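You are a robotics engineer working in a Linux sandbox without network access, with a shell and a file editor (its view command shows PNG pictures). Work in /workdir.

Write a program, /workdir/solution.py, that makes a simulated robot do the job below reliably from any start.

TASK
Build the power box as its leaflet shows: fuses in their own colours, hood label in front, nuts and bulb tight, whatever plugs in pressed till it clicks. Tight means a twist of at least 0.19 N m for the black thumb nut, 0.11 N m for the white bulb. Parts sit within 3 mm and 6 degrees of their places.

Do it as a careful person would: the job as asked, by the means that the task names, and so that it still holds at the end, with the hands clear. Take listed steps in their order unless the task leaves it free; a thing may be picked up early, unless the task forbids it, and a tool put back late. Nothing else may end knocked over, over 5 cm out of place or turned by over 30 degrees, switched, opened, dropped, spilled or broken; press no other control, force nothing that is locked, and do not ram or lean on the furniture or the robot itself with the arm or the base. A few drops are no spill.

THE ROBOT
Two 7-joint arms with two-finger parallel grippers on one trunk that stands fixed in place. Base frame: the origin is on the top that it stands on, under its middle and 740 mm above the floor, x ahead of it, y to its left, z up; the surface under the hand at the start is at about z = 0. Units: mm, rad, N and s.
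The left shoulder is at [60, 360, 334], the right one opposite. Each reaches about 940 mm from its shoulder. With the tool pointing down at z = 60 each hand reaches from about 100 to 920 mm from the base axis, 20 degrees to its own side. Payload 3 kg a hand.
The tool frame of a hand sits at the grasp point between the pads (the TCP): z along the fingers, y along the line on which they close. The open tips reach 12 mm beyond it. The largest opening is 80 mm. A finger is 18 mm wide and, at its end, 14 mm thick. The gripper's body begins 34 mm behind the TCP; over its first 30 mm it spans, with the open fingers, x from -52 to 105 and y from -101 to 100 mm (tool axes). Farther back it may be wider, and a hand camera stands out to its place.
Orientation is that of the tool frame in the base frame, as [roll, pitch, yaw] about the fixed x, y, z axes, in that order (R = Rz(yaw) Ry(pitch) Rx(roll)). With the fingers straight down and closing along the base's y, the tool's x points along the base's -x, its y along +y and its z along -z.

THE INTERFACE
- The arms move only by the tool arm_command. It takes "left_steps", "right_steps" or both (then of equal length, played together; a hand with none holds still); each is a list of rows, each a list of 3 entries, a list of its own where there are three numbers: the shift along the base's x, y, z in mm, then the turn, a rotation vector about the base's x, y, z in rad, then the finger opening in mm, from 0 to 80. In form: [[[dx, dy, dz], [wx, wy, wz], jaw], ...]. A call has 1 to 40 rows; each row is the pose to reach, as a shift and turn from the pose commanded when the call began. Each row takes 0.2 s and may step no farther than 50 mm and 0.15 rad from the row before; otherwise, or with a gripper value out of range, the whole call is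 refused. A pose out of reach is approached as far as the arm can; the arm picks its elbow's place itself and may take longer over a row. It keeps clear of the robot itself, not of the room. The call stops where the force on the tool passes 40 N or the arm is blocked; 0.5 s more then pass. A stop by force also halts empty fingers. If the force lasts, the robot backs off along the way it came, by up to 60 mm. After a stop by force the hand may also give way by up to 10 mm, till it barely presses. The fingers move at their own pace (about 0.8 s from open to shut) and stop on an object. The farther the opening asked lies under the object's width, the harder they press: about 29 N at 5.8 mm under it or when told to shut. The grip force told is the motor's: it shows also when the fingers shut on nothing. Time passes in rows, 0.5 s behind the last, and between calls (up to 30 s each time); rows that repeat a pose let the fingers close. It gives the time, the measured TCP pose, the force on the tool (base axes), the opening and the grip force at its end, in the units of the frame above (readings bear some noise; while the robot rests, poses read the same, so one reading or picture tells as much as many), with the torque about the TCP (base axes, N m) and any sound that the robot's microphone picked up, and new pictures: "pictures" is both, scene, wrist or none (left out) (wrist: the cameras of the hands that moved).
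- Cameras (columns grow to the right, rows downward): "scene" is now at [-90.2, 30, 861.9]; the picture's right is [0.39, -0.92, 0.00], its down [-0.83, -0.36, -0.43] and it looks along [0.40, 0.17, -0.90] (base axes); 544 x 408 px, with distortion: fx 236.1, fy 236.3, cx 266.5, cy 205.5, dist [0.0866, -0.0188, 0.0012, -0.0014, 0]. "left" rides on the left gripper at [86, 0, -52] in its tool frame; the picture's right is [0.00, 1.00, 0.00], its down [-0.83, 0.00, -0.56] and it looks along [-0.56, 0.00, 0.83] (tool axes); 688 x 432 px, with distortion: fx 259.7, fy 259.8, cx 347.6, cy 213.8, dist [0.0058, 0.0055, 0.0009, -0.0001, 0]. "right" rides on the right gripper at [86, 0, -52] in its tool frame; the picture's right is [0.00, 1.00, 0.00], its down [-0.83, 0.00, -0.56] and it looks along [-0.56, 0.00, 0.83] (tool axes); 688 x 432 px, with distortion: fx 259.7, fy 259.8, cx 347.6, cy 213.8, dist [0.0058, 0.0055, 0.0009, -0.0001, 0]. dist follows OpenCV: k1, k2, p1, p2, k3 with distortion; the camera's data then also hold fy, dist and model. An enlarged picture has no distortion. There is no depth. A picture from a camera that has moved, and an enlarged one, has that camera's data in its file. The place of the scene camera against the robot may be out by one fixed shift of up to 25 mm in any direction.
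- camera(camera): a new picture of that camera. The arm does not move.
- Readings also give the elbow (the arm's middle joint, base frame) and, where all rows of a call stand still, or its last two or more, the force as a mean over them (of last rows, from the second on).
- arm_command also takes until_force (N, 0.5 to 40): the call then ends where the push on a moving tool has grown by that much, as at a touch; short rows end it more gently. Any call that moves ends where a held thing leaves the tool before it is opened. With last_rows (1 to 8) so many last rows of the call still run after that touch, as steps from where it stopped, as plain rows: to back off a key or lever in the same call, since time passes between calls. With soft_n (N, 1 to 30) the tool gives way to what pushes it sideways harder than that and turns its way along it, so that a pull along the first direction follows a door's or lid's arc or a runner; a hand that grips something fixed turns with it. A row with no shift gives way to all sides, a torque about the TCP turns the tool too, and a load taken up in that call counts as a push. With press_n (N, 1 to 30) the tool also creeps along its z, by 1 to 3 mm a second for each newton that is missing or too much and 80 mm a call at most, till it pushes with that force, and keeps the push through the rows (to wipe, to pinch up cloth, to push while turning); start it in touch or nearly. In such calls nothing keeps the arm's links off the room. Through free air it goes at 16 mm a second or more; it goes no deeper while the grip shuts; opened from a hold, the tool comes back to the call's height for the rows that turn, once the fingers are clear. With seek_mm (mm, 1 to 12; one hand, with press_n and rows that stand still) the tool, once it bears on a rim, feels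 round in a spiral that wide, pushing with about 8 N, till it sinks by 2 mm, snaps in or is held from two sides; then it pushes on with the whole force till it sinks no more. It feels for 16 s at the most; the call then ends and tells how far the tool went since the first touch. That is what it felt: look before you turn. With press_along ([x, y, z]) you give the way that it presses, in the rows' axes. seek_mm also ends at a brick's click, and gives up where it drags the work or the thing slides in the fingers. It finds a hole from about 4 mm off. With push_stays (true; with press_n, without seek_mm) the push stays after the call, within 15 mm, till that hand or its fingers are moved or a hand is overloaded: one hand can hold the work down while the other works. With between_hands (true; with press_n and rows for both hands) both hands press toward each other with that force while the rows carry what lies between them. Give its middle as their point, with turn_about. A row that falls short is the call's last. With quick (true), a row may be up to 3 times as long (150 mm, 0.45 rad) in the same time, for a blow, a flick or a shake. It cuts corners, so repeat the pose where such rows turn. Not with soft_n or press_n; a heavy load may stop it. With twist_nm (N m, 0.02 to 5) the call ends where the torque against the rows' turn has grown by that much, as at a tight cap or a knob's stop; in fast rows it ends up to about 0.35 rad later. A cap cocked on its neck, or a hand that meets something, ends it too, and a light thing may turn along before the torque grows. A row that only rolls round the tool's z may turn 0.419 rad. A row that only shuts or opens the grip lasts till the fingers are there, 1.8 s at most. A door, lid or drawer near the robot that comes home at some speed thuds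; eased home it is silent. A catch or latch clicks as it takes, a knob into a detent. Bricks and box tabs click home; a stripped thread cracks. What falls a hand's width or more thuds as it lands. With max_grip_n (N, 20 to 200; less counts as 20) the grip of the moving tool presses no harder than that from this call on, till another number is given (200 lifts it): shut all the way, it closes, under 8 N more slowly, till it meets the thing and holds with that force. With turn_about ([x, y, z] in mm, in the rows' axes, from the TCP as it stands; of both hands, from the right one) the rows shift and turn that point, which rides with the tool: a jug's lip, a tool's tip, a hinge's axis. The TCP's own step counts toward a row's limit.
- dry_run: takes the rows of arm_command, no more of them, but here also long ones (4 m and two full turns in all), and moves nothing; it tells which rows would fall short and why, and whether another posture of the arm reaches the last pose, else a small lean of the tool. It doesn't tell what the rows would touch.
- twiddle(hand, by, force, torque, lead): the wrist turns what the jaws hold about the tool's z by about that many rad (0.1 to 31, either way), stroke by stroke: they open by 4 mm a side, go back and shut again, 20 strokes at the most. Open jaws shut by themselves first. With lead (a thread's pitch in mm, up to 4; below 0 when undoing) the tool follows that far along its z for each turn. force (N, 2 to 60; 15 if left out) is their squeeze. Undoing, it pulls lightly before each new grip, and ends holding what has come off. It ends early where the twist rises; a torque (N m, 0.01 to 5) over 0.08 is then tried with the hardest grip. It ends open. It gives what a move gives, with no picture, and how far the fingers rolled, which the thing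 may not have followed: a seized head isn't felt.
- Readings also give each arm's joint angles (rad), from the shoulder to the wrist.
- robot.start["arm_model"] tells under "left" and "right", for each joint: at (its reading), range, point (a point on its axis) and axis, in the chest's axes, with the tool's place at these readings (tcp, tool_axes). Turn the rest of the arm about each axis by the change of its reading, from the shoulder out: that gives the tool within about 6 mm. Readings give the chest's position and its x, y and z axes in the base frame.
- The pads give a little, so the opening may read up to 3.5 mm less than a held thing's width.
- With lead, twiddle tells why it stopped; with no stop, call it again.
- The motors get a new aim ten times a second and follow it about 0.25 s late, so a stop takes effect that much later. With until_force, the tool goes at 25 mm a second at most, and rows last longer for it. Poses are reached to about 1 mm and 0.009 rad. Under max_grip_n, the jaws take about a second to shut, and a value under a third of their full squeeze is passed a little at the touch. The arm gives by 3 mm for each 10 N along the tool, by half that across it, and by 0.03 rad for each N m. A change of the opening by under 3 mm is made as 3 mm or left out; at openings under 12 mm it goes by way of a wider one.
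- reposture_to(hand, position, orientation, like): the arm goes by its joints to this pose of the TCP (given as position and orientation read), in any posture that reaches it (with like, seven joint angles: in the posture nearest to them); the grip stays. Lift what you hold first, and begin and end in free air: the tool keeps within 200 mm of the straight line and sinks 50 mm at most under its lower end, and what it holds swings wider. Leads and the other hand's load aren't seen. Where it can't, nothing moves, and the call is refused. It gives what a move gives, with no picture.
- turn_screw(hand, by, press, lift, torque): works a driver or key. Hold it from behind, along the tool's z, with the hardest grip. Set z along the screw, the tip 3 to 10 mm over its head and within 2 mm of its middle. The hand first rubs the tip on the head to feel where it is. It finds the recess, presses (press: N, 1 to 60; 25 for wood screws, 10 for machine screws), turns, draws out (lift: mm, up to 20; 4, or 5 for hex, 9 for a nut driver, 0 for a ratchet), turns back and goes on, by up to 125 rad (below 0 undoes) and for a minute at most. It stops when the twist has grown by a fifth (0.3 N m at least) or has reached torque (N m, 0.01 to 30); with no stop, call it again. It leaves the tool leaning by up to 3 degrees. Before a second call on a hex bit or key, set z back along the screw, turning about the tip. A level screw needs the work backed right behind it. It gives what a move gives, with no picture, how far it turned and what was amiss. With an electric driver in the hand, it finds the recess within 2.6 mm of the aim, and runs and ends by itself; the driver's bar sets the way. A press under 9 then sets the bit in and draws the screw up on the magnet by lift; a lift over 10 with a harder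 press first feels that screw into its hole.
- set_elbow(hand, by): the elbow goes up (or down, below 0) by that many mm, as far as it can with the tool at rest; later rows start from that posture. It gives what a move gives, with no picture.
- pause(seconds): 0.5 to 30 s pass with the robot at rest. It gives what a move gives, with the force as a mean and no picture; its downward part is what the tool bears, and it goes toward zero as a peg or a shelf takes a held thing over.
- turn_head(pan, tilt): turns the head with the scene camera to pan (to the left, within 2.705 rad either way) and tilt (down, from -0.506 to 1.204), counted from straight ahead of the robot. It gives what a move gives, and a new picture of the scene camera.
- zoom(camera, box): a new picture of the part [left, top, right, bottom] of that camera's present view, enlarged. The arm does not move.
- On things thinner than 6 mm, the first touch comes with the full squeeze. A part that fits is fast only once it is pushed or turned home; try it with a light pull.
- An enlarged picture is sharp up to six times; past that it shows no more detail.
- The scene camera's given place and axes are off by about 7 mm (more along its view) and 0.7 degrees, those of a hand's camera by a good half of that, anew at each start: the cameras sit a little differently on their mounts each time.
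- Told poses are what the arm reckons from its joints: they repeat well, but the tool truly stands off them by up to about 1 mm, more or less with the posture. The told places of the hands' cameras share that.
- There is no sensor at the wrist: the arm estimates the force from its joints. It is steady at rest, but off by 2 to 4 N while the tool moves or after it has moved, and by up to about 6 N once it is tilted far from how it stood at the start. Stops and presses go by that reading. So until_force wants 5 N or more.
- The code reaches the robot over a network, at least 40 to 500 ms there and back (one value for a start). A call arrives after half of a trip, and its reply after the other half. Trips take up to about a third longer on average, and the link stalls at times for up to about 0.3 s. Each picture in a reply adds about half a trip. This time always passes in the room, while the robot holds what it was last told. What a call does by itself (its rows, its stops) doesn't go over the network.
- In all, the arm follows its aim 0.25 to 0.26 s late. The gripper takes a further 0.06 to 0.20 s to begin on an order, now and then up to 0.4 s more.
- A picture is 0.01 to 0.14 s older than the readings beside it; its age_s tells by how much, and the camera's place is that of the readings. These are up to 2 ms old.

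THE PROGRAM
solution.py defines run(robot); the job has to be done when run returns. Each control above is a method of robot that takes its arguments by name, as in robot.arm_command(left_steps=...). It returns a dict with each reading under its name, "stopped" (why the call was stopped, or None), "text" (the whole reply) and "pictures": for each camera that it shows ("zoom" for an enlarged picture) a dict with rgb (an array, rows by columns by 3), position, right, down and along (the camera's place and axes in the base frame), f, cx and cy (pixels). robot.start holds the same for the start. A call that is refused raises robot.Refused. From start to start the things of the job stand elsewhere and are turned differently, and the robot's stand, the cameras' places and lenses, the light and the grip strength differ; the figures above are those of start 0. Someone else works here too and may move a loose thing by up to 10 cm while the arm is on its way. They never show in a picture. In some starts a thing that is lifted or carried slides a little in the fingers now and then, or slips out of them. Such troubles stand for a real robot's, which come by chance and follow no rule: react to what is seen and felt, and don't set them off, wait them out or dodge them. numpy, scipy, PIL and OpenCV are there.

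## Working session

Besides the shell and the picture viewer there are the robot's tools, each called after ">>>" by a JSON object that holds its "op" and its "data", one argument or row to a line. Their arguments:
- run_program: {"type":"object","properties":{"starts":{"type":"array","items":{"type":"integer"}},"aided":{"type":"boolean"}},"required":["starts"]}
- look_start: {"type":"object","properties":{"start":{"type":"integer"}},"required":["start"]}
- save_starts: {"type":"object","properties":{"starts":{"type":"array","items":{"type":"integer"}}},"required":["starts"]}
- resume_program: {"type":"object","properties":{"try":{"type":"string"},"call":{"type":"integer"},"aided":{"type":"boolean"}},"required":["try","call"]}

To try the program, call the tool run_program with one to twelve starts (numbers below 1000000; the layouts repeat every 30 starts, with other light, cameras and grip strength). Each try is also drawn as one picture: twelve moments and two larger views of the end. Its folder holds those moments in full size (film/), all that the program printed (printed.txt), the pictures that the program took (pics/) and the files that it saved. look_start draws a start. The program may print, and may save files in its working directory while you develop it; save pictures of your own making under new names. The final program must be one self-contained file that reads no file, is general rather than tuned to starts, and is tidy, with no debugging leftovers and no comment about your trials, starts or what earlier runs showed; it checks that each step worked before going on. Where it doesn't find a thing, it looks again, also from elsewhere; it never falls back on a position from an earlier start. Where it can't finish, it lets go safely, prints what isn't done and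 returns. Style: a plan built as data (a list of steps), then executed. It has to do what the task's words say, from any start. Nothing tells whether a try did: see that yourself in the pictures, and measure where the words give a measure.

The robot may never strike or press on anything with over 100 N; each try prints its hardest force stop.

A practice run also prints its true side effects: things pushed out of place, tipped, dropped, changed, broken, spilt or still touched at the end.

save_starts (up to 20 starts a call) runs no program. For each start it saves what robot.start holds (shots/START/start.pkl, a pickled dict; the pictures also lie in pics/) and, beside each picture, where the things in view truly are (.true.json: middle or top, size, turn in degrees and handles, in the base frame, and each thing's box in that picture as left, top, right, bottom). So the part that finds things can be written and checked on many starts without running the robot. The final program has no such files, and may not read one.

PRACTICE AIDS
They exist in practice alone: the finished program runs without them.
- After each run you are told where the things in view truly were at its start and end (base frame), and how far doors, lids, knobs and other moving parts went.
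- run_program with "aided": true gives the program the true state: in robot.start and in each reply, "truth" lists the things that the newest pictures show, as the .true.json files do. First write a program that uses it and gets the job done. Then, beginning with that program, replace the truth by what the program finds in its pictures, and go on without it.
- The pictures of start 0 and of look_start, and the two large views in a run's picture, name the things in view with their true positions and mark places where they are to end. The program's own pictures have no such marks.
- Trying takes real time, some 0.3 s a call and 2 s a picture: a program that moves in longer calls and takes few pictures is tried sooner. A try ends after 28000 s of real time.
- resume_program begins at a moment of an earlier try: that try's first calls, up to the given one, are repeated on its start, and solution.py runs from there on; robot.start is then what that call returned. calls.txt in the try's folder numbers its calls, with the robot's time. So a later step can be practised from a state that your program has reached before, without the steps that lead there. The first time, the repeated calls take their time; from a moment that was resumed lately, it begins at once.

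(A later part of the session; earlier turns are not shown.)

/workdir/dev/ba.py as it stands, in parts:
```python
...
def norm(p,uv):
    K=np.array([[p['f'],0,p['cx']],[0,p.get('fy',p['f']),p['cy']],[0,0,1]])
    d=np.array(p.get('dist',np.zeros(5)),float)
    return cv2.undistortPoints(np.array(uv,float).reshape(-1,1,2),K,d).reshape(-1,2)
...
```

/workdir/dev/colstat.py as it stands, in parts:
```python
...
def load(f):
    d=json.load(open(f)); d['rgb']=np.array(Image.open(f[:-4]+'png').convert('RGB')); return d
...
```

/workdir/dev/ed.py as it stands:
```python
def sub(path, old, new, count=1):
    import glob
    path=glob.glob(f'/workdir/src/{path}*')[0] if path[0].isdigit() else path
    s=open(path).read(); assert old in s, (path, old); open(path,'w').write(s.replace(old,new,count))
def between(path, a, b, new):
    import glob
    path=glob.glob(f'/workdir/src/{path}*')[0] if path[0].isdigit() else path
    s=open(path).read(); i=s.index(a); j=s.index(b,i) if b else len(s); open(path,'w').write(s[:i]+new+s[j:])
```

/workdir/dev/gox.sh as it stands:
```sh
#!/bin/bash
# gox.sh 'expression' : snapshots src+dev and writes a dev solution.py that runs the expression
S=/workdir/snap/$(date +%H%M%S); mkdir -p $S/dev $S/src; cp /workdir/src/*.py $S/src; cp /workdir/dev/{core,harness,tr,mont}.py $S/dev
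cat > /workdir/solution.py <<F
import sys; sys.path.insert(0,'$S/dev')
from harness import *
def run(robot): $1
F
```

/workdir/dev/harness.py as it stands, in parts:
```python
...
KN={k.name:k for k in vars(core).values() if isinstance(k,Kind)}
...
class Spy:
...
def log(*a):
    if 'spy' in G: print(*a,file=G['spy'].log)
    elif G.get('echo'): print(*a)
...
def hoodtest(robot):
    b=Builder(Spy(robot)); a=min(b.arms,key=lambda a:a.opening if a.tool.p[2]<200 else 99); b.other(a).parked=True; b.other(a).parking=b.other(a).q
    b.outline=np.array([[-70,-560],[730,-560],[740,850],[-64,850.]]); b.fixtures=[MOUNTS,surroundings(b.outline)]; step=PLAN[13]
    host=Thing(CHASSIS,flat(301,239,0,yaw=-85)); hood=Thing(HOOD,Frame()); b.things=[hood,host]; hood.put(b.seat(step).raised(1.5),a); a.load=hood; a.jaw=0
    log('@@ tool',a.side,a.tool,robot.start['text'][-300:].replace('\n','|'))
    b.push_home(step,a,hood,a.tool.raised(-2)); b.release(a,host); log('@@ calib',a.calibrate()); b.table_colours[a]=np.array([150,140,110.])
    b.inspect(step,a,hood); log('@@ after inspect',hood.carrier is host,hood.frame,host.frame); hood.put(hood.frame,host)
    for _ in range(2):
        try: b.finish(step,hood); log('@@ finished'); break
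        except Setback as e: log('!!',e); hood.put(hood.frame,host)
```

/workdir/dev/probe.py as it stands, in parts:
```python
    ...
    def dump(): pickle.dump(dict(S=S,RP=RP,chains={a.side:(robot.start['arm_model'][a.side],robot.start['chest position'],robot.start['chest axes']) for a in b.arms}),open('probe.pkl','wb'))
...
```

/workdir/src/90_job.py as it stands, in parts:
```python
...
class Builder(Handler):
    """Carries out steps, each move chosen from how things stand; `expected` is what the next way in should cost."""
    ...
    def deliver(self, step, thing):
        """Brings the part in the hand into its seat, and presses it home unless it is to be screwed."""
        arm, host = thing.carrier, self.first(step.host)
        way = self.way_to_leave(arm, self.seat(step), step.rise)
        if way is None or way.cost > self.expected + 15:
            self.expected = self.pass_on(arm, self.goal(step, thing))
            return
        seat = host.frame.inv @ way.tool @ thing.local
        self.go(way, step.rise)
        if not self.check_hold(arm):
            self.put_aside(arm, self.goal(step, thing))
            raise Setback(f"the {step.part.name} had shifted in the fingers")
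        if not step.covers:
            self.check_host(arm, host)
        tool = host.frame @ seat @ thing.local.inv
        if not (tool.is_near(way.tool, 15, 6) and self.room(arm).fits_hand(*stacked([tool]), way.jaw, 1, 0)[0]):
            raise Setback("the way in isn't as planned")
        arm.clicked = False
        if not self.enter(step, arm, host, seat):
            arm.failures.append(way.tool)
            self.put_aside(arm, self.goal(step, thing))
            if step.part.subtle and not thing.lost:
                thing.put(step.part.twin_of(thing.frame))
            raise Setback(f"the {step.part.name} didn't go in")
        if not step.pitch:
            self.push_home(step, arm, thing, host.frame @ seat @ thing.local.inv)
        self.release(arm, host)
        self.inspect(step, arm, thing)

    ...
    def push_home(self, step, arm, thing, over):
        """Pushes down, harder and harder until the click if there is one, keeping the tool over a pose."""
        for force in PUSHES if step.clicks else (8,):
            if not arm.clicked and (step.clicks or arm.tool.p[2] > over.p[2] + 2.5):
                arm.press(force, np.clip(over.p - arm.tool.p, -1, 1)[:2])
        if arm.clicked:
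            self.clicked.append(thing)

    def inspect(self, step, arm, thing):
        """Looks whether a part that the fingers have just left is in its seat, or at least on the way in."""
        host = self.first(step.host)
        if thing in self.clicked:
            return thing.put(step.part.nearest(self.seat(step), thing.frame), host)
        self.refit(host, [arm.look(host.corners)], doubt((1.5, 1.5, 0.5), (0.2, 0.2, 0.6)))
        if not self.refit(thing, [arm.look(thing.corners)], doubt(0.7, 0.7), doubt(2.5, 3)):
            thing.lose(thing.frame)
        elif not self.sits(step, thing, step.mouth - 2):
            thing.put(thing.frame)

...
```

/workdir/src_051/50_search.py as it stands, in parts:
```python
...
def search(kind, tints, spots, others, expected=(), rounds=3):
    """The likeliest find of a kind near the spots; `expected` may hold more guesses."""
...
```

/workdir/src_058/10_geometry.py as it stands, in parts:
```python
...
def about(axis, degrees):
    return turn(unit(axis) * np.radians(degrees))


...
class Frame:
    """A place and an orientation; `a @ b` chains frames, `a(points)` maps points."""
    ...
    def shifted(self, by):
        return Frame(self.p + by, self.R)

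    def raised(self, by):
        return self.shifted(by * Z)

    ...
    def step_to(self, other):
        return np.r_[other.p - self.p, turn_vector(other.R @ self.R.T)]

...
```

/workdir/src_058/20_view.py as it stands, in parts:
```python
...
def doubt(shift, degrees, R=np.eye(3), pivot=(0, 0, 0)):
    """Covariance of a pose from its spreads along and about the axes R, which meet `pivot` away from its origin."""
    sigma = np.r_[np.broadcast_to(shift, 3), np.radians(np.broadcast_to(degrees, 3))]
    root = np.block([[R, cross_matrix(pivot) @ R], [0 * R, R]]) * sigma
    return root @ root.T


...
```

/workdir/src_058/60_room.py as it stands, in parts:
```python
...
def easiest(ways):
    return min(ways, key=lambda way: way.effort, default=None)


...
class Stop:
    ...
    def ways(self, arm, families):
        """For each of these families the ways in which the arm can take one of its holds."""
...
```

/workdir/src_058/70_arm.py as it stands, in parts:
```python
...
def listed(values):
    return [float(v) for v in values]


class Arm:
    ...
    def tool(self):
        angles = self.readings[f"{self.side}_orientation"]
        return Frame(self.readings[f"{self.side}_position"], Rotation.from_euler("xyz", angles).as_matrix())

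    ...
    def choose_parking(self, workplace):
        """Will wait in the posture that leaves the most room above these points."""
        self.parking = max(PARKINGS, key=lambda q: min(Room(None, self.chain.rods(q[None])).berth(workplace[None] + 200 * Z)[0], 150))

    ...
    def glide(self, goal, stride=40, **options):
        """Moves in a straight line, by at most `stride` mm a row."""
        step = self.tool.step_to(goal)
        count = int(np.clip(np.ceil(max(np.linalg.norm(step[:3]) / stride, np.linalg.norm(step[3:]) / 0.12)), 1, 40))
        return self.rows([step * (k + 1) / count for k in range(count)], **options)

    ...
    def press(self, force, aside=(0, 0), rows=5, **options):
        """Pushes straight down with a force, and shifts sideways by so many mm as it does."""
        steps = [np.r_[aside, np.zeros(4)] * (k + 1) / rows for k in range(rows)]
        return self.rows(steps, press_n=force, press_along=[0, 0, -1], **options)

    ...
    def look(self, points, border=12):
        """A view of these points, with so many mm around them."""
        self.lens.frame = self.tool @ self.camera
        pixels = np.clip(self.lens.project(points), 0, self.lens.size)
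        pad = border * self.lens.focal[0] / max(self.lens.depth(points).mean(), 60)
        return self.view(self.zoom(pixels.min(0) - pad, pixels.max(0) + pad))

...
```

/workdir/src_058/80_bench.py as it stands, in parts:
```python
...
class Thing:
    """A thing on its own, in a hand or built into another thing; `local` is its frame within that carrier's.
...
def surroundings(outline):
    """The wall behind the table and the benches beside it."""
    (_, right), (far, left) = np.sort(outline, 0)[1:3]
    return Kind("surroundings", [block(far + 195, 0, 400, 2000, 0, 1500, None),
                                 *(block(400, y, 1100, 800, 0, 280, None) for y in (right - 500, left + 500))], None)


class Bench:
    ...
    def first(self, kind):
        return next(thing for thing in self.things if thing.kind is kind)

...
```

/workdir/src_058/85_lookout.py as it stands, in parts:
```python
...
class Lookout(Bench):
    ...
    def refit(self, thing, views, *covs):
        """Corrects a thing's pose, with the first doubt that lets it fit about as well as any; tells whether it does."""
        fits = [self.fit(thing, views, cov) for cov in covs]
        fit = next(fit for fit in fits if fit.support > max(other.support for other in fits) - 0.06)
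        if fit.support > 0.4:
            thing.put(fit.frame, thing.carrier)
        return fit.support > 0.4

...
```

>>> {"op": "resume_program", "data": {
  "try": "058_start319",
  "call": 668
}}

```text
start 319: the program crashed; ended at 867 s after 0 calls; force stops 0; side effects: bb hood is still touched; picture: runs/060_start319/film.png
truly, at the start (base frame, mm): power box chassis middle [301.0, 239.0, 51.0], turned -85.0 degrees; large blue cell middle [170.0, 176.0, 34.0], turned -81.0 degrees; large blue cell middle [320.0, -58.0, 34.0], turned 60.0 degrees; large blue cell middle [108.0, 25.0, 34.0], turned 171.0 degrees; large blue cell middle [406.0, -274.0, 34.0], turned -169.0 degrees; large blue cell middle [609.0, -104.0, 34.0], turned -69.0 degrees; large blue cell middle [263.0, -284.0, 34.0], turned 92.0 degrees; contact plate middle [463.0, 360.0, 9.0], turned -91.0 degrees; red fuse middle [464.0, 74.0, 25.0], turned -90.0 degrees; blue fuse middle [465.0, -46.0, 25.0], turned 77.0 degrees; yellow relay middle [389.0, -194.0, 20.0], turned 71.0 degrees; charger board middle [463.0, -95.0, 34.0], turned -90.0 degrees; black thumb nut middle [456.0, 212.0, 8.0], turned -38.0 degrees; black thumb nut middle [427.0, 142.0, 8.0], turned -71.0 degrees; orange hood middle [276.0, 610.0, 68.0], turned 164.0 degrees; red isolator plug middle [462.0, -146.0, 27.0], turned -90.0 degrees
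truly, at the end (base frame, mm): power box chassis middle [301.0, 239.0, 51.0], turned -85.0 degrees; large blue cell middle [324.0, 281.0, 48.0], turned -24.0 degrees; contact plate middle [297.0, 278.0, 91.0], turned -85.0 degrees; red fuse middle [266.0, 158.0, 35.0], turned -85.0 degrees; black thumb nut middle [291.0, 350.0, 95.0], turned -21.0 degrees; black thumb nut middle [304.0, 207.0, 95.0], turned -93.0 degrees; orange hood middle [302.0, 239.0, 84.0], turned -85.0 degrees; red isolator plug middle [462.0, -146.0, 27.0], turned -90.0 degrees; white bulb middle [301.0, -149.0, 39.0], turned -120.0 degrees; power box leaflet middle [646.0, 189.0, 133.0], turned -84.0 degrees; wooden fuse holder middle [463.0, -36.0, 10.0], turned -90.0 degrees; wooden bulb holder middle [301.0, -149.0, 11.0], turned -120.0 degrees
Traceback (most recent call last):
  File "solution.py", line 3, in run
    def run(robot): hoodtest(robot) if robot.start['time_s']>100 else corner(robot)
                    ~~~~~~~~^^^^^^^
  File "/workdir/snap/024118/dev/harness.py", line 203, in hoodtest
    b=Builder(Spy(robot)); a=min(b.arms,key=lambda a:a.opening if a.tool.p[2]<200 else 99); b.other(a).parked=True; b.other(a).parking=b.other(a).q
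  File "/workdir/snap/024118/dev/../src/90_job.py", line 310, in __init__
    super().__init__(robot)
    ~~~~~~~~~~~~~~~~^^^^^^^
  File "/workdir/snap/024118/dev/../src/85_lookout.py", line 19, in __init__
    super().__init__(robot)
    ~~~~~~~~~~~~~~~~^^^^^^^
  File "/workdir/snap/024118/dev/../src/80_bench.py", line 72, in __init__
    self.arms = [Arm(robot, readings, side) for side in ("left", "right")]
                 ~~~^^^^^^^^^^^^^^^^^^^^^^^
  File "/workdir/snap/024118/dev/../src/70_arm.py", line 37, in __init__
    self.lens = View(readings["pictures"][side])
                     ~~~~~~~~~~~~~~~~~~~~^^^^^^
KeyError: 'left'
```

```bash
cd /workdir; grep -h "@@" runs/059_*/log.txt | sed 's/  */ /g' | cut -c1-190 | head -30; echo; for r in 313 13 133; do grep -E "^--|!!|short|meet|REFUSED" runs/059_start$r/log.txt | sed 's/  */ /g; s/-> t [0-9.]* /> /; s/ F .* w [0-9.]* [0-9.]*//; s/cpu.*//; s/^-- take cell [^r]*\(left\|right\)/take \1/' | cut -c1-200 | head -24; echo; done
```

```text
@@ cell [ 20.7 -251.4 -0.2] [-8.2 0.2 -0.7]
@@ cell [ 20.4 -252.2 -0.2] [-45.1 -0.3 -0.6]
@@ cell [ 22.1 -251. -0.2] [-75.4 -0.5 -0.5]
@@ cell [ 22. -251.8 -0.2] [-74.8 -0.5 -0.4]
@@ dry setback the arm didn't get where it was sent
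@@ dry setback the arm didn't get where it was sent
@@ dry left 0 [ 20.9 -236.6 81.1] [105. 40. 180.] (('35', "the arm would meet the robot's body", '4.0'), array([-7.3]))
@@ dry left 38 [ 20.9 -236.6 81.1] [105. 40. 180.] (('35', "the arm would meet the robot's body", '4.0'), array([-7.3]))
@@ dry left 80 [ 20.9 -236.6 81.1] [105. 40. 180.] (('35', "the arm would meet the robot's body", '4.0'), array([-7.3]))
@@ cell [ 24. -248.5 -0.2] [-35.8 0. -0.5]
@@ cell [ 21.6 -253.1 -0.2] [11.5 0.4 -0.6]
@@ dry setback the arm didn't get where it was sent
@@ dry setback the arm didn't get where it was sent
@@ dry left 0 [ 16.4 -238.8 81. ] [105. 40. 180.] (('32', "the arm would meet the robot's body", '4.0'), array([-6.1]))
@@ dry left 38 [ 16.4 -238.8 81. ] [105. 40. 180.] (('32', "the arm would meet the robot's body", '4.0'), array([-6.1]))
@@ dry left 80 [ 16.4 -238.8 81. ] [105. 40. 180.] (('32', "the arm would meet the robot's body", '4.0'), array([-6.1]))

42 arm_co l 1x(0.6 -21.0 -20.7 r0.2 j38) > 20.8 -239.6 120.4 left hand out of reach, approached as far as the arm can: row 1 (row 1: the arm would meet the robot's body; short by 7.0 mm and 0.0 rad) T
43 arm_co l 1x(-0.3 -5.0 -5.9 r0.1 j38) > 21.0 -239.6 120.5 left hand out of reach, approached as far as the arm can: row 1 (row 1: the arm would meet the robot's body; short by 8.0 mm and 0.0 rad) Tz
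47 arm_co l 1x(0.5 -21.9 -20.9 r0.2 j38) > 20.6 -238.7 109.0 left hand out of reach, approached as far as the arm can: row 1 (row 1: the arm would meet the robot's body; short by 11.0 mm and 0.0 rad) 
48 arm_co l 1x(0.4 -7.8 -7.9 r0.1 j38) > 20.8 -238.7 109.0 left hand out of reach, approached as far as the arm can: row 1 (row 1: the arm would meet the robot's body; short by 11.0 mm and 0.0 rad) Tz
@@ dry left 0 [ 20.9 -236.6 81.1] [105. 40. 180.] (('35', "the arm would meet the robot's body", '4.0'), array([-7.3]))
@@ dry left 38 [ 20.9 -236.6 81.1] [105. 40. 180.] (('35', "the arm would meet the robot's body", '4.0'), array([-7.3]))
@@ dry left 80 [ 20.9 -236.6 81.1] [105. 40. 180.] (('35', "the arm would meet the robot's body", '4.0'), array([-7.3]))
-- shift cell [ 22. -251.8 -0.2] [-74.8 -0.5 -0.4]
take right cost 14.6 jaw 38 [ 17.2 -242.4 60. ] [-58.5 -67.9 178.6] 
68 arm_co r 1x(17.0 -17.6 -17.4 r0.5 j38) > 9.8 -235.3 117.4 right hand out of reach, approached as far as the arm can: row 1 (row 1: the arm would meet the robot's body; short by 13.0 mm and 0.0 rad)
69 arm_co r 1x(7.4 -7.1 -7.4 r0.5 j38) > 9.6 -235.3 117.5 right hand out of reach, approached as far as the arm can: row 1 (row 1: the arm would meet the robot's body; short by 13.0 mm and 0.017 rad) 
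!! SETBACK the arm didn't get where it was sent
take left cost 16.5 jaw 38 [ 17.9 -243.6 62.5] [-59.1 -52.9 179.1] 
!! SETBACK there is no clear way
-- shift cell [ 22. -251.8 -0.2] [-74.8 -0.5 -0.4]
take right cost 18.8 jaw 38 [ 20.3 -243.6 63.5] [ 105.6 45.5 -179.4] 
84 arm_co r 1x(-17.3 -17.5 -17.8 r0.2 j38) > 24.8 -239.3 117.4 right hand out of reach, approached as far as the arm can: row 1 (row 1: the arm would meet the robot's body; short by 8.0 mm and 0.0 rad
85 arm_co r 1x(-4.5 -4.3 -3.9 r0.2 j38) > 24.9 -239.3 117.5 right hand out of reach, approached as far as the arm can: row 1 (row 1: the arm would meet the robot's body; short by 6.0 mm and 0.0 rad) T
!! SETBACK the arm didn't get where it was sent
-- shift cell [ 22. -251.8 -0.2] [-74.8 -0.5 -0.4]
take left cost 21.9 jaw 38 [ 17.5 -242.9 61.3] [-58.9 -60.4 178.9] 
!! SETBACK there is no clear way
take right cost 25.4 jaw 38 [ 20.3 -243.6 63.5] [-74.4 -45.5 179.4] 
95 arm_co r 1x(21.4 0.4 -21.0 r0.4 j38) > 12.7 -242.9 121.5 right hand out of reach, approached as far as the arm can: row 1 (row 1: the arm would meet the robot's body; short by 11.0 mm and 0.0 rad) 

-- shift cell [ 20.4 -252.2 -0.2] [-45.1 -0.3 -0.6]
take left cost 12.9 jaw 38 [ 18.9 -245.1 64.5] [ 105.1 38.1 -179.6] 
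43 arm_co l 1x(0.2 -21.1 -21.4 r0.2 j38) > 19.5 -239.9 119.7 left hand out of reach, approached as far as the arm can: row 1 (row 1: the arm would meet the robot's body; short by 8.0 mm and 0.0 rad) T
44 arm_co l 1x(-0.6 -5.2 -5.2 r0.2 j38) > 19.5 -239.8 119.9 left hand out of reach, approached as far as the arm can: row 1 (row 1: the arm would meet the robot's body; short by 7.0 mm and 0.0 rad) Tz
!! SETBACK the arm didn't get where it was sent
-- shift cell [ 20.4 -252.2 -0.2] [-45.1 -0.3 -0.6]
take right cost 13.5 jaw 38 [ 15.5 -242.8 60. ] [-59. -68. 178.7] 
59 arm_co r 1x(17.0 -17.0 -17.5 r0.3 j38) > 6.8 -234.4 117.9 right hand out of reach, approached as far as the arm can: row 1 (row 1: the arm would meet the robot's body; short by 14.0 mm and 0.0 rad)
60 arm_co r 1x(8.7 -8.4 -7.9 r0.2 j38) > 7.7 -234.9 117.5 right hand out of reach, approached as far as the arm can: row 1 (row 1: the arm would meet the robot's body; short by 14.0 mm and 0.0 rad) Tz
!! SETBACK the arm didn't get where it was sent
take left cost 15.4 jaw 38 [ 16.2 -244. 62.5] [-59.5 -53. 179.2] 
73 arm_co l 1x(18.0 -17.1 -17.1 r0.1 j38) > 7.8 -235.4 120.8 left hand out of reach, approached as far as the arm can: row 1 (row 1: the arm would meet the robot's body; short by 15.0 mm and 0.0 rad) 
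74 arm_co l 1x(8.4 -8.6 -8.3 r0.1 j38) > 7.7 -235.3 120.9 left hand out of reach, approached as far as the arm can: row 1 (row 1: the arm would meet the robot's body; short by 15.0 mm and 0.0 rad) Tz 
!! SETBACK the arm didn't get where it was sent
take right cost 19.2 jaw 38 [ 18.6 -244. 63.5] [ 105.2 45.6 -179.5] 
75 arm_co l 1x(0.0 0.0 40.0 r0.0 j38) > 8.1 -235.8 152.3 left hand out of reach, approached as far as the arm can: row 1 (row 1: the arm would meet the other arm; short by 9.0 mm and 0.0 rad) Tz 0.1
!! SETBACK the other arm can't make room
take right cost 25.6 jaw 38 [ 18.6 -244. 63.5] [-74.8 -45.6 179.5] 
76 arm_co l 3x(41.5 -0.1 72.7 r0.0 j38) > 7.9 -235.8 152.1 left hand out of reach, approached as far as the arm can: row 1 (row 1: the arm would meet the other arm; short by 30.0 mm and 0.0 rad) Tz 0.
77 arm_co l 2x(41.7 -0.1 42.9 r0.1 j38) > 7.9 -235.8 152.1 left hand out of reach, approached as far as the arm can: row 1 (row 1: the arm would meet the other arm; short by 30.0 mm and 0.0 rad) Tz 0.
78 arm_co l 1x(-16.5 -10.8 3.3 r0.0 j38) until_force=6 > 7.9 -235.8 152.1 left hand out of reach, approached as far as the arm can: row 1 (row 1: the arm would meet the other arm; short by 20.0 mm and
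!! SETBACK the other arm can't make room
take right cost 25.2 jaw 38 [ 18.6 -244. 63.5] [ 105.2 45.6 -179.5] 
79 arm_co l 3x(41.7 -0.1 72.9 r0.0 j38) > 7.9 -235.8 152.1 left hand out of reach, approached as far as the arm can: row 1 (row 1: the arm would meet the other arm; short by 30.0 mm and 0.0 rad) Tz 0.

-- shift cell [ 22.1 -251. -0.2] [-75.4 -0.5 -0.5]
take left cost 11.5 jaw 38 [ 20.8 -243.8 64.5] [ 105. 38. -179.4] 
42 arm_co l 1x(-0.3 -20.9 -20.6 r0.3 j38) > 20.8 -239.0 119.6 left hand out of reach, approached as far as the arm can: row 1 (row 1: the arm would meet the robot's body; short by 6.0 mm and 0.0 rad) 
43 arm_co l 1x(-0.0 -4.8 -5.1 r0.3 j38) > 20.9 -239.6 118.3 left hand out of reach, approached as far as the arm can: row 1 (row 1: the arm would meet the robot's body; short by 6.0 mm and 0.0 rad) Tz
!! SETBACK the arm didn't get where it was sent
take left cost 15.2 jaw 38 [ 18.1 -242.7 62.5] [-59.6 -52.8 179. ] 
51 arm_co l 1x(16.5 -17.3 -16.5 r0.2 j38) > 10.8 -234.9 120.1 left hand out of reach, approached as far as the arm can: row 1 (row 1: the arm would meet the robot's body; short by 12.0 mm and 0.0 rad)
52 arm_co l 1x(7.3 -7.8 -7.6 r0.2 j38) > 10.8 -235.2 119.9 left hand out of reach, approached as far as the arm can: row 1 (row 1: the arm would meet the robot's body; short by 13.0 mm and 0.0 rad) Tz
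!! SETBACK the arm didn't get where it was sent
take right cost 14.7 jaw 38 [ 18.1 -242.7 62.5] [-59.6 -52.8 179. ] 
53 arm_co l 1x(0.0 0.0 40.0 r0.0 j38) > 10.9 -235.6 152.8 left hand out of reach, approached as far as the arm can: row 1 (row 1: the arm would meet the other arm; short by 6.0 mm and 0.0 rad) Tz 0.19
!! SETBACK the other arm can't make room
take right cost 18.4 jaw 38 [ 20.5 -242.8 63.5] [ 105.1 45.5 -179.3] 
54 arm_co l 12x(107.1 34.7 287.2 r0.0 j38) > 10.9 -235.6 153.7 left hand out of reach, approached as far as the arm can: row 1 (row 1: the arm would meet the other arm; short by 30.0 mm and 0.0 rad) T
55 arm_co l 2x(42.4 -0.3 42.8 r0.2 j38) > 10.9 -235.6 153.7 left hand out of reach, approached as far as the arm can: row 1 (row 1: the arm would meet the other arm; short by 30.0 mm and 0.0 rad) Tz 0
56 arm_co l 1x(-16.5 -10.8 3.3 r0.0 j38) until_force=6 > 10.9 -235.6 153.7 left hand out of reach, approached as far as the arm can: row 1 (row 1: the arm would meet the other arm; short by 20.0 mm an
!! SETBACK the other arm can't make room
-- shift cell [ 22.1 -251. -0.2] [-75.4 -0.5 -0.5]
take right cost 17.8 jaw 38 [ 17.4 -241.5 60. ] [-59. -67.8 178.4] 
57 arm_co l 12x(107.0 34.4 287.4 r0.0 j38) > 10.9 -235.6 153.7 left hand out of reach, approached as far as the arm can: row 1 (row 1: the arm would meet the other arm; short by 30.0 mm and 0.0 rad) T
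58 arm_co l 2x(42.4 -0.3 42.8 r0.2 j38) > 10.9 -235.6 153.7 left hand out of reach, approached as far as the arm can: row 1 (row 1: the arm would meet the other arm; short by 30.0 mm and 0.0 rad) Tz 0
59 arm_co l 1x(10.4 -14.7 -8.6 r0.0 j38) until_force=6 > 10.9 -235.6 153.7 left hand out of reach, approached as far as the arm can: row 1 (row 1: the arm would meet the other arm; short by 20.0 mm an
!! SETBACK the other arm can't make room
take right cost 24.2 jaw 38 [ 20.5 -242.8 63.5] [-74.9 -45.5 179.3] 
```

```bash
cd /workdir; python - <<'E'
import sys; sys.path.insert(0,'dev')
from ed import *
sub('dev/harness.py',"    b=Builder(Spy(robot)); a=min(","    spy=Spy(robot); spy.start=pickle.load(open('/workdir/shots/19/start.pkl','rb')); b=Builder(spy); b.arms[0].readings.update({k:v for k,v in robot.start.items() if k.startswith(('left_','right_'))})\n    a=min(")
E
cat >> dev/harness.py <<'E'
def mapbase(robot):
    import re
    b=Builder(Spy(robot)); b.outline,items=pickle.load(open('/workdir/dev/lay/13.pkl','rb')); out=[]
    b.things=[Thing(KN[k],Frame(p,R)) for k,p,R in items]; b.fixtures=[MOUNTS,surroundings(b.outline)]
    for a in b.arms: a.choose_parking(b.first(CHASSIS).corners); a.glide(a.tool.shifted((-20,0,400-a.tool.p[2])))
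    a=b.arms[0]; c=np.array([59,-360,0.])
    for beta,twist in ((105,0),(105,15),(120,0),(90,0),(70,0),(50,0),(30,0)):
        d=about(Z,beta)[:,0]; Rs=[about(Z,beta+twist)@about(Y,180+38),about(Z,beta+twist+180)@about(Y,180-38)]
        ws=b.ways(a,[Frame(c+175*d+170*Z,R) for R in Rs],0,38)
        if not ws: log('@@ none',beta); continue
        try: b.go(easiest(ws.values()))
        except Setback as e: log('@@ setback',beta,e); continue
        res=[]
        for z in (15,35,55,75,95,115,140,170):
            steps=[c+175*d+z*Z-a.tool.p,c+60*d+z*Z-a.tool.p]
            r=robot.dry_run(left_steps=[[listed(s),[0.,0.,0.],38.] for s in steps]); m=re.search(r'\(row (\d+): (.*?); short by ([\d.]+) mm',r['text'])
            res.append((z,m and (m[1],m[2][-6:],60+float(m[3]))))
            if m and m[1]=='2': out.append((c+(60+float(m[3]))*d+z*Z,a.tool.R,m[2]))
        log('@@',beta,twist,a.tool,res)
    pickle.dump(out,open('map.pkl','wb'))
E
dev/gox.sh "hoodtest(robot) if robot.start['time_s']>100 else mapbase(robot)"; cd dev; python - <<'E'
from harness import *
print((about(Z,105)@about(Y,180+38))[:,2],(about(Z,285)@about(Y,180-38))[:,2])
E
```

```text
[ 0.16 -0.59 -0.79] [ 0.16 -0.59 -0.79]
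```

>>> {"op": "resume_program", "data": {
  "try": "058_start319",
  "call": 668
}}

```text
start 319: the program ran to its end; ended at 877 s after 10 calls; force stops 0; side effects: none; picture: runs/061_start319/film.png
truly, at the start (base frame, mm): power box chassis middle [301.0, 239.0, 51.0], turned -85.0 degrees; large blue cell middle [170.0, 176.0, 34.0], turned -81.0 degrees; large blue cell middle [320.0, -58.0, 34.0], turned 60.0 degrees; large blue cell middle [108.0, 25.0, 34.0], turned 171.0 degrees; large blue cell middle [406.0, -274.0, 34.0], turned -169.0 degrees; large blue cell middle [609.0, -104.0, 34.0], turned -69.0 degrees; large blue cell middle [263.0, -284.0, 34.0], turned 92.0 degrees; contact plate middle [463.0, 360.0, 9.0], turned -91.0 degrees; red fuse middle [464.0, 74.0, 25.0], turned -90.0 degrees; blue fuse middle [465.0, -46.0, 25.0], turned 77.0 degrees; yellow relay middle [389.0, -194.0, 20.0], turned 71.0 degrees; charger board middle [463.0, -95.0, 34.0], turned -90.0 degrees; black thumb nut middle [456.0, 212.0, 8.0], turned -38.0 degrees; black thumb nut middle [427.0, 142.0, 8.0], turned -71.0 degrees; orange hood middle [276.0, 610.0, 68.0], turned 164.0 degrees; red isolator plug middle [462.0, -146.0, 27.0], turned -90.0 degrees
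truly, at the end (base frame, mm): power box chassis middle [301.0, 239.0, 51.0], turned -85.0 degrees; orange hood middle [301.0, 239.0, 82.0], turned -85.0 degrees; red isolator plug middle [462.0, -146.0, 27.0], turned -90.0 degrees; white bulb middle [301.0, -149.0, 39.0], turned -120.0 degrees; power box leaflet middle [646.0, 189.0, 133.0], turned -84.0 degrees; wooden fuse holder middle [463.0, -36.0, 10.0], turned -90.0 degrees; wooden bulb holder middle [301.0, -149.0, 11.0], turned -120.0 degrees
```

>>> {"op": "run_program", "data": {
  "starts": [13]
}}

```text
start 13: the program ran to its end; ended at 46 s after 50 calls; force stops 0; side effects: none; picture: runs/062_start13/film.png
truly, at the start (base frame, mm): power box chassis middle [267.0, 141.0, 51.0], turned -92.0 degrees; large blue cell middle [21.0, -250.0, 34.0], turned 138.0 degrees; large blue cell middle [303.0, -117.0, 34.0], turned 64.0 degrees; large blue cell middle [31.0, 140.0, 34.0], turned -77.0 degrees; large blue cell middle [98.0, -4.0, 34.0], turned 17.0 degrees; large blue cell middle [483.0, -206.0, 34.0], turned 141.0 degrees; large blue cell middle [117.0, 62.0, 34.0], turned -131.0 degrees; contact plate middle [413.0, 263.0, 9.0], turned -87.0 degrees; red fuse middle [400.0, -30.0, 25.0], turned -88.0 degrees; blue fuse middle [402.0, -90.0, 25.0], turned -88.0 degrees; yellow relay middle [129.0, -182.0, 20.0], turned 58.0 degrees; charger board middle [406.0, -198.0, 34.0], turned -88.0 degrees; black thumb nut middle [376.0, 124.0, 8.0], turned -95.0 degrees; black thumb nut middle [460.0, 56.0, 8.0], turned -80.0 degrees; orange hood middle [457.0, 488.0, 68.0], turned -174.0 degrees; red isolator plug middle [485.0, -273.0, 21.0], turned -115.0 degrees
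truly, at the end (base frame, mm): power box chassis middle [267.0, 141.0, 51.0], turned -92.0 degrees; large blue cell middle [21.0, -250.0, 34.0], turned 138.0 degrees; large blue cell middle [303.0, -117.0, 34.0], turned 64.0 degrees; large blue cell middle [31.0, 140.0, 34.0], turned -77.0 degrees; large blue cell middle [98.0, -4.0, 34.0], turned 17.0 degrees; large blue cell middle [117.0, 62.0, 34.0], turned -131.0 degrees; contact plate middle [413.0, 263.0, 9.0], turned -87.0 degrees; red fuse middle [400.0, -30.0, 25.0], turned -88.0 degrees; blue fuse middle [402.0, -90.0, 25.0], turned -88.0 degrees; yellow relay middle [129.0, -182.0, 20.0], turned 58.0 degrees; black thumb nut middle [376.0, 124.0, 8.0], turned -95.0 degrees; black thumb nut middle [460.0, 56.0, 8.0], turned -80.0 degrees; orange hood middle [457.0, 488.0, 68.0], turned -174.0 degrees; white bulb middle [223.0, -170.0, 33.0], turned 137.0 degrees; wooden bulb holder middle [255.0, -270.0, 11.0], turned -90.0 degrees; wooden fuse holder middle [404.0, -140.0, 10.0], turned -88.0 degrees
```

```bash
cd /workdir; cat runs/061_*/log.txt | sed 's/  */ /g' | cut -c1-190; grep "@@" runs/062_*/log.txt | sed "s/  */ /g; s/'2', 's body', //g"
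```

```text
@@ tool right [302.9 237.6 145.5] [-84.8 0. 179.5] -3.665]|chest position: [-0.1, 0.0, 334.2]|chest axes: [[1.0, 0.0, 0.0], [0.0, 1.0, 0.0], [0.0, 0.0, 1.0]]|head pan, tilt: [0.452, 1.086]|s
1 arm_co r 5x(0.0 0.0 0.0 r0.0 j0) press_n=16 -> t 868.6 302.4 238.1 143.7 F -8.2 -3.8 11.4 w 15.9 38.9 Tz -0.03
2 arm_co r 5x(0.5 -0.5 0.0 r0.0 j0) press_n=24 -> t 870.3 300.8 237.4 142.8 F -13.7 -8.9 17.4 w 15.9 38.6 heard: snap Tz -0.11
3 arm_co r 1x(0.0 0.0 0.0 r0.0 j22) -> t 872.1 300.9 237.5 143.0 F -1.3 2.5 1.3 w 21.8 0.1 Tz -0.09
4 arm_co r 1x(0.0 0.0 40.0 r0.0 j22) -> t 872.9 304.5 237.7 172.6 F 1.4 1.9 -0.5 w 21.8 0.0 Tz 0.01
5 arm_co r 1x(-3.6 -0.2 10.4 r0.1 j22) -> t 873.7 300.7 236.5 182.4 F -1.2 2.4 -0.1 w 21.8 0.0 Tz 0.05
6 arm_co r 1x(0.0 0.0 0.0 r0.0 j80) -> t 875.1 300.9 236.6 182.4 F -1.3 2.4 0.2 w 79.8 0.1 Tz 0.06
9 arm_co r 1x(0.0 0.0 0.0 r0.0 j16) -> t 876.7 300.9 236.6 182.4 F -1.2 2.4 0.0 w 15.6 0.1 Tz 0.06
@@ calib True
@@ after inspect True [301. 239. 14.] [-85. 0. 0.] [301. 239. 0.] [-85. 0. 0.]
@@ finished
@@ none 105
@@ setback 105 the other arm can't make room
@@ setback 120 the other arm can't make room
@@ 90 0 [ 59. -185.1 169.4] [ 89.6 38.3 179.9] [(15, (116.0)), (35, (116.0)), (55, (118.0)), (75, (118.0)), (95, (118.0)), (115, (118.0)), (140, (118.0)), (170, ('2', 'er arm', 100.0))]
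@@ 70 0 [ 118.9 -196.1 169.6] [-110.4 -38. 180. ] [(15, (150.0)), (35, (150.0)), (55, (139.0)), (75, ('2', 'er arm', 122.0)), (95, ('2', 'er arm', 125.0)), (115, ('2', 'er arm', 126.0)), (140, ('2', 'er arm', 123.0)), (170, ('2', 'er arm', 116.0))]
@@ 50 0 [ 171.3 -226. 169.7] [ 49.8 38.2 179.8] [(15, (119.0)), (35, (119.0)), (55, (119.0)), (75, (119.0)), (95, (119.0)), (115, (119.0)), (140, (119.0)), (170, ('2', 'er arm', 84.0))]
@@ 30 0 [ 211. -272.3 170.9] [ 30. 37.9 179.9] [(15, (119.0)), (35, (119.0)), (55, (119.0)), (75, (119.0)), (95, (119.0)), (115, (119.0)), (140, (119.0)), (170, ('2', 'er arm', 82.0))]
```

```bash
cd /workdir; head -16 runs/062_*/log.txt | sed 's/  */ /g' | cut -c1-220; python - <<'E'
import sys; sys.path.insert(0,'dev')
from ed import *
between('dev/harness.py',"    a=b.arms[0]; c=np.array([59,-360,0.])",None,'''    a=b.arms[0]; c=np.array([59,-360,0.])
    def pose(beta,twist,r,z,lean=38): return Frame(c+r*about(Z,beta)[:,0]+z*Z,about(Z,beta+twist)@about(Y,180+lean))
    for _ in range(4):
        try: b.go(easiest(b.ways(a,[pose(90,0,175,170)],0,38).values())); break
        except Setback as e: log('@@ setback',e)
    for beta,twist,lean in ((90,0,38),(97,0,38),(105,0,38),(105,-15,38),(105,15,38),(112,0,38),(120,0,38),(105,0,53),(105,0,23)):
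        res=[]
        for z in (15,35,55,75,95,115,135):
            steps=[a.tool.step_to(pose(beta,twist,*p,lean)) for p in ((145,135),(145,z),(60,z))]
            r=robot.dry_run(left_steps=[[listed(s[:3]),listed(s[3:]),38.] for s in steps]); m=re.search(r'\\(row (\\d+): (.*?); short by ([\\d.]+) mm',r['text'])
            res.append((z,m and (m[1],m[2][-6:],60+float(m[3]))))
            if m and m[1]=='3': f=pose(beta,twist,60+float(m[3]),z,lean); out.append((f.p,f.R,m[2]))
        log('@@',beta,twist,lean,res)
    pickle.dump(out,open('map.pkl','wb'))
    for beta in (90,105):
        a.glide(pose(beta,0,145,135)); a.glide(pose(beta,0,145,115)); a.glide(pose(beta,0,118,115),6); log('@@ real',beta,np.linalg.norm((a.tool.p-c)[:2]),a.tool); a.glide(pose(beta,0,145,135))
''')
sub('90','        self.refit(host, [arm.look(host.corners)], doubt((1.5, 1.5, 0.5), (0.2, 0.2, 0.6)))\n','        if not step.covers:\n            self.refit(host, [arm.look(host.corners)], doubt((1.5, 1.5, 0.5), (0.2, 0.2, 0.6)))\n')
sub('dev/harness.py',"b.push_home(step,a,hood,a.tool.raised(-2)); b.release","a.press(9); b.release")
sub('dev/harness.py',"    b.inspect(step,a,hood); log(","    old=host.frame; b.refit(host,[a.look(host.corners)],doubt((1.5,1.5,0.5),(0.2,0.2,0.6))); host.put(old); b.inspect(step,a,hood); log(")
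E
dev/gox.sh "hoodtest(robot) if robot.start['time_s']>100 else mapbase(robot)"
```

```text
1 arm_co l 3x(-20.0 0.0 77.6 r0.0 j80) -> t 1.2 526.3 290.3 399.7 F 2.5 1.1 -0.5 w 80.1 0.1 Tz -0.04
2 arm_co r 5x(-20.0 0.0 159.3 r0.0 j80) -> t 2.9 673.7 -359.8 399.8 F -0.2 -0.2 -0.8 w 80.1 0.1 Tz 0.12
@@ none 105
3 arm_co r 2x(-0.3 0.5 59.8 r0.1 j80) -> t 7.8 673.6 -359.2 459.4 F 1.1 1.6 0.4 w 80.1 0.0 Tz 0.14
@@ setback 105 the other arm can't make room
4 arm_co r 1x(-22.2 32.8 -5.4 r0.0 j80) -> t 12.2 651.4 -326.7 454.4 F 1.3 0.7 -0.8 w 80.1 0.0 Tz 0.05
@@ setback 120 the other arm can't make room
5 repost r -> t 15.0 339.5 -873.9 423.8 F -0.1 1.1 -0.7 w 80.1 0.0 Tz 0.18 q -0.981 0.075 -0.094 1.738 0.005 1.335 0.024
6 repost r -> t 17.6 -279.1 -824.2 391.4 F 0.4 1.1 -0.1 w 80.1 0.0 Tz 0.09 q -2.072 0.052 -0.133 1.847 0.007 1.251 -0.009
7 arm_co r 1x(1.1 -0.3 0.3 r0.2 j80) -> t 18.5 -276.5 -825.2 391.4 F -0.1 -0.6 -0.1 w 80.1 0.0 Tz 0.1
8 repost l -> t 20.8 503.3 -1.8 256.6 F 2.8 0.3 -1.4 w 80.1 0.0 Tz 0.21 q 0.335 0.091 0.449 2.258 -1.012 0.717 0.904
9 repost l -> t 23.1 58.6 -185.0 170.4 F 0.5 1.2 0.5 w 80.1 0.1 Tz 0.16 q 0.37 0.475 1.056 2.335 -2.026 0.232 1.635
10 arm_co l 1x(0.0 0.0 0.0 r0.0 j38) -> t 24.3 59.1 -185.0 170.4 F 0.7 1.0 0.3 w 38.5 0.0 Tz 0.14
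11 arm_co l 1x(-0.1 0.0 -0.4 r0.3 j38) -> t 25.1 59.0 -185.1 169.4 F 0.8 0.9 0.0 w 38.5 0.1 Tz 0.19
@@ 90 0 [ 59. -185.1 169.4] [ 89.6 38.3 179.9] [(15, ('2', 's body', 116.0)), (35, ('2', 's body', 116.0)), (55, ('2', 's body', 118.0)), (75, ('2', 's body', 118.0)), (95, ('2', 's body', 118.0)), (115, ('2', 's body', 
12 repost l -> t 33.9 118.9 -195.3 170.0 F 2.7 -2.4 2.2 w 38.5 0.0 Tz -0.21 q 0.431 0.461 0.819 2.459 -0.791 -0.185 -3.135
```

>>> {"op": "resume_program", "data": {
  "try": "058_start319",
  "call": 668
}}

```text
start 319: the program ran to its end; ended at 889 s after 22 calls; force stops 0; side effects: none; picture: runs/063_start319/film.png
truly, at the start (base frame, mm): power box chassis middle [301.0, 239.0, 51.0], turned -85.0 degrees; large blue cell middle [170.0, 176.0, 34.0], turned -81.0 degrees; large blue cell middle [320.0, -58.0, 34.0], turned 60.0 degrees; large blue cell middle [108.0, 25.0, 34.0], turned 171.0 degrees; large blue cell middle [406.0, -274.0, 34.0], turned -169.0 degrees; large blue cell middle [609.0, -104.0, 34.0], turned -69.0 degrees; large blue cell middle [263.0, -284.0, 34.0], turned 92.0 degrees; contact plate middle [463.0, 360.0, 9.0], turned -91.0 degrees; red fuse middle [464.0, 74.0, 25.0], turned -90.0 degrees; blue fuse middle [465.0, -46.0, 25.0], turned 77.0 degrees; yellow relay middle [389.0, -194.0, 20.0], turned 71.0 degrees; charger board middle [463.0, -95.0, 34.0], turned -90.0 degrees; black thumb nut middle [456.0, 212.0, 8.0], turned -38.0 degrees; black thumb nut middle [427.0, 142.0, 8.0], turned -71.0 degrees; orange hood middle [276.0, 610.0, 68.0], turned 164.0 degrees; red isolator plug middle [462.0, -146.0, 27.0], turned -90.0 degrees
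truly, at the end (base frame, mm): power box chassis middle [301.0, 239.0, 51.0], turned -85.0 degrees; orange hood middle [301.0, 239.0, 82.0], turned -85.0 degrees; red isolator plug middle [462.0, -146.0, 27.0], turned -90.0 degrees; white bulb middle [301.0, -149.0, 39.0], turned -120.0 degrees; power box leaflet middle [646.0, 189.0, 133.0], turned -84.0 degrees; wooden fuse holder middle [463.0, -36.0, 10.0], turned -90.0 degrees; wooden bulb holder middle [301.0, -149.0, 11.0], turned -120.0 degrees
```

>>> {"op": "run_program", "data": {
  "starts": [13]
}}

```text
start 13: the program ran to its end; ended at 45 s after 82 calls; force stops 0; side effects: none; picture: runs/064_start13/film.png
truly, at the start (base frame, mm): power box chassis middle [267.0, 141.0, 51.0], turned -92.0 degrees; large blue cell middle [21.0, -250.0, 34.0], turned 138.0 degrees; large blue cell middle [303.0, -117.0, 34.0], turned 64.0 degrees; large blue cell middle [31.0, 140.0, 34.0], turned -77.0 degrees; large blue cell middle [98.0, -4.0, 34.0], turned 17.0 degrees; large blue cell middle [483.0, -206.0, 34.0], turned 141.0 degrees; large blue cell middle [117.0, 62.0, 34.0], turned -131.0 degrees; contact plate middle [413.0, 263.0, 9.0], turned -87.0 degrees; red fuse middle [400.0, -30.0, 25.0], turned -88.0 degrees; blue fuse middle [402.0, -90.0, 25.0], turned -88.0 degrees; yellow relay middle [129.0, -182.0, 20.0], turned 58.0 degrees; charger board middle [406.0, -198.0, 34.0], turned -88.0 degrees; black thumb nut middle [376.0, 124.0, 8.0], turned -95.0 degrees; black thumb nut middle [460.0, 56.0, 8.0], turned -80.0 degrees; orange hood middle [457.0, 488.0, 68.0], turned -174.0 degrees; red isolator plug middle [485.0, -273.0, 21.0], turned -115.0 degrees
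truly, at the end (base frame, mm): power box chassis middle [267.0, 141.0, 51.0], turned -92.0 degrees; large blue cell middle [21.0, -250.0, 34.0], turned 138.0 degrees; large blue cell middle [303.0, -117.0, 34.0], turned 64.0 degrees; large blue cell middle [31.0, 140.0, 34.0], turned -77.0 degrees; large blue cell middle [483.0, -206.0, 34.0], turned 141.0 degrees; large blue cell middle [117.0, 62.0, 34.0], turned -131.0 degrees; contact plate middle [413.0, 263.0, 9.0], turned -87.0 degrees; blue fuse middle [402.0, -90.0, 25.0], turned -88.0 degrees; charger board middle [406.0, -198.0, 34.0], turned -88.0 degrees; black thumb nut middle [460.0, 56.0, 8.0], turned -80.0 degrees; orange hood middle [457.0, 488.0, 68.0], turned -174.0 degrees; red isolator plug middle [485.0, -273.0, 21.0], turned -115.0 degrees; wooden bulb holder middle [255.0, -270.0, 11.0], turned -90.0 degrees; wooden fuse holder middle [404.0, -140.0, 10.0], turned -88.0 degrees
```

```bash
cd /workdir; cat runs/063_*/log.txt | sed 's/  */ /g' | cut -c1-150; grep "@@" runs/064_*/log.txt | sed "s/  */ /g; s/'3', 's body', //g; s/[(),']//g"
```

```text
@@ tool right [302.9 237.6 145.5] [-84.8 0. 179.5] -3.665]|chest position: [-0.1, 0.0, 334.2]|chest axes: [[1.0, 0.0, 0.0], [0.0, 1.0, 0.0], [0.0, 0.0
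1 arm_co r 5x(0.0 0.0 0.0 r0.0 j0) press_n=9 -> t 868.6 302.1 237.8 144.1 F -5.8 -2.3 7.4 w 15.9 38.9 Tz 0.08
2 arm_co r 1x(0.0 0.0 0.0 r0.0 j22) -> t 870.1 302.4 238.0 143.9 F -0.4 0.6 2.4 w 21.8 0.1 Tz 0.16
3 arm_co r 1x(0.0 0.0 40.0 r0.0 j22) -> t 870.9 304.4 237.9 180.1 F 0.6 1.5 0.0 w 21.8 0.1 Tz 0.19
4 arm_co r 1x(-2.0 0.1 3.8 r0.1 j22) -> t 871.7 302.6 238.1 183.8 F 1.2 1.2 -0.2 w 21.8 0.1 Tz 0.07
5 arm_co r 1x(0.0 0.0 0.0 r0.0 j80) -> t 873.1 302.3 238.2 183.8 F 1.1 1.1 0.0 w 79.8 0.0 Tz 0.07
8 arm_co r 1x(0.0 0.0 0.0 r0.0 j16) -> t 874.7 302.3 238.2 183.9 F 1.2 1.1 0.0 w 15.6 0.1 Tz 0.07
@@ calib True
 fit hoodtest chassis 0.00 n0 [0. 0. 0. 0. 0. 0.] FAILED
 fit inspect hood 0.74 0.74 n389 [ 0.4 -0.8 0.5 -0.1 0.7 0.2] 
@@ after inspect True [300.4 238.4 14.6] [-84.8 -0. -0.5] [301. 239. 0.] [-85. 0. 0.]
-- touch hood [300.4 238.4 14.6] [-84.8 -0. -0.5] cpu 1
12 repost r -> t 877.8 301.2 238.1 211.1 F -0.1 2.3 1.0 w 15.6 0.0 Tz 0.05 q 1.094 0.419 0.103 1.819 -0.052 0.908 -0.351
13 arm_co r 1x(0.0 0.0 0.0 r0.0 j0) -> t 878.8 301.1 238.2 211.3 F 0.2 2.4 0.8 w 0.0 29.4 Tz 0.01
14 arm_co r 1x(-0.1 0.3 -0.4 r0.2 j0) -> t 879.6 301.1 238.2 211.3 F 0.2 2.6 0.9 w 0.0 29.9 Tz 0.02
 fit touch hood 0.85 n376 [-0. -0.2 0.3 -0.1 -0. 0. ] 
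16 arm_co r 1x(-0.2 0.1 -38.1 r0.2 j0) -> t 880.8 300.8 238.4 172.1 F 1.1 2.8 2.7 w 0.0 30.4 Tz 0.1
17 arm_co r 6x(0.1 -0.1 -16.9 r0.3 j0) until_force=6 -> t 882.5 300.9 238.8 162.4 F 0.6 1.0 3.0 w 0.0 30.2 touch Tz 0.21
18 arm_co r 3x(0.0 -0.5 -7.2 r0.4 j0) until_force=6 -> t 883.7 300.8 238.8 162.4 F 0.5 1.1 2.5 w 0.0 30.3 touch Tz 0.11
19 arm_co r 5x(0.0 0.0 0.0 r0.0 j0) press_n=16 -> t 885.2 300.8 239.3 162.2 F -1.7 -3.8 15.4 w 0.0 30.1 Tz 0.11
20 arm_co r 5x(0.0 -0.5 0.0 r0.0 j0) press_n=24 -> t 886.8 300.5 238.8 161.3 F -3.4 -4.3 24.0 w 0.0 30.4 heard: snap Tz -0.01
21 arm_co r 2x(0.0 0.0 50.0 r0.0 j0) -> t 887.8 300.7 238.5 199.9 F 0.1 1.6 -0.1 w 0.0 30.2 Tz 0.0
22 arm_co r 1x(-0.2 0.3 11.4 r0.2 j0) -> t 888.7 300.6 238.5 211.5 F 0.1 1.3 -1.9 w 0.0 30.4 Tz -0.14
@@ finished
@@ setback the other arm cant make room
@@ setback the other arm cant make room
@@ 90 0 38 [15 2 s body 100.0 35 2 s body 80.0 55 137.0 75 3 er arm 125.0 95 3 er arm 128.0 115 3 er arm 129.0 135 3 er arm 128.0]
@@ 97 0 38 [15 2 s body 100.0 35 2 s body 80.0 55 137.0 75 3 er arm 128.0 95 3 er arm 130.0 115 3 er arm 132.0 135 3 er arm 132.0]
@@ 105 0 38 [15 2 s body 99.0 35 2 s body 79.0 55 136.0 75 3 er arm 130.0 95 3 er arm 134.0 115 3 er arm 136.0 135 3 er arm 134.0]
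@@ 105 -15 38 [15 2 s body 100.0 35 2 s body 80.0 55 137.0 75 3 er arm 129.0 95 3 er arm 133.0 115 3 er arm 134.0 135 3 er arm 133.0]
@@ 105 15 38 [15 2 s body 100.0 35 2 s body 80.0 55 137.0 75 3 er arm 132.0 95 3 er arm 133.0 115 3 er arm 134.0 135 3 er arm 133.0]
@@ 112 0 38 [15 2 s body 99.0 35 2 s body 79.0 55 136.0 75 3 er arm 134.0 95 3 er arm 136.0 115 3 er arm 137.0 135 3 er arm 136.0]
@@ 120 0 38 [15 1 s body 73.0 35 1 s body 73.0 55 1 s body 73.0 75 1 s body 73.0 95 1 s body 73.0 115 1 s body 73.0 135 1 s body 73.0]
@@ 105 0 53 [15 1 s body 85.0 35 1 s body 85.0 55 1 s body 85.0 75 1 s body 85.0 95 1 s body 85.0 115 1 s body 85.0 135 1 s body 85.0]
@@ 105 0 23 [15 1 er arm 75.0 35 1 er arm 75.0 55 1 er arm 75.0 75 1 er arm 75.0 95 1 er arm 75.0 115 1 er arm 75.0 135 1 er arm 75.0]
@@ real 90 127.8000391236247 [ 58.9 -232.2 114.6] [-89.8 -37.8 179.9]
@@ real 105 134.0057088336165 [ 23.8 -230.7 114.8] [-74.9 -37.9 179.7]
```

```bash
cd /workdir; python - <<'E'
import sys; sys.path.insert(0,'dev')
from ed import *
sub('dev/harness.py',"about(Z,beta+twist)@about(Y,180+lean))","about(Z,beta+twist+180)@about(Y,180-lean))")
sub('dev/harness.py',"(105,0,53),(105,0,23))","(105,0,53),(105,0,23),(105,0,30),(105,0,45))")
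E
dev/gox.sh "mapbase(robot)"
```

```text
(no output)
```

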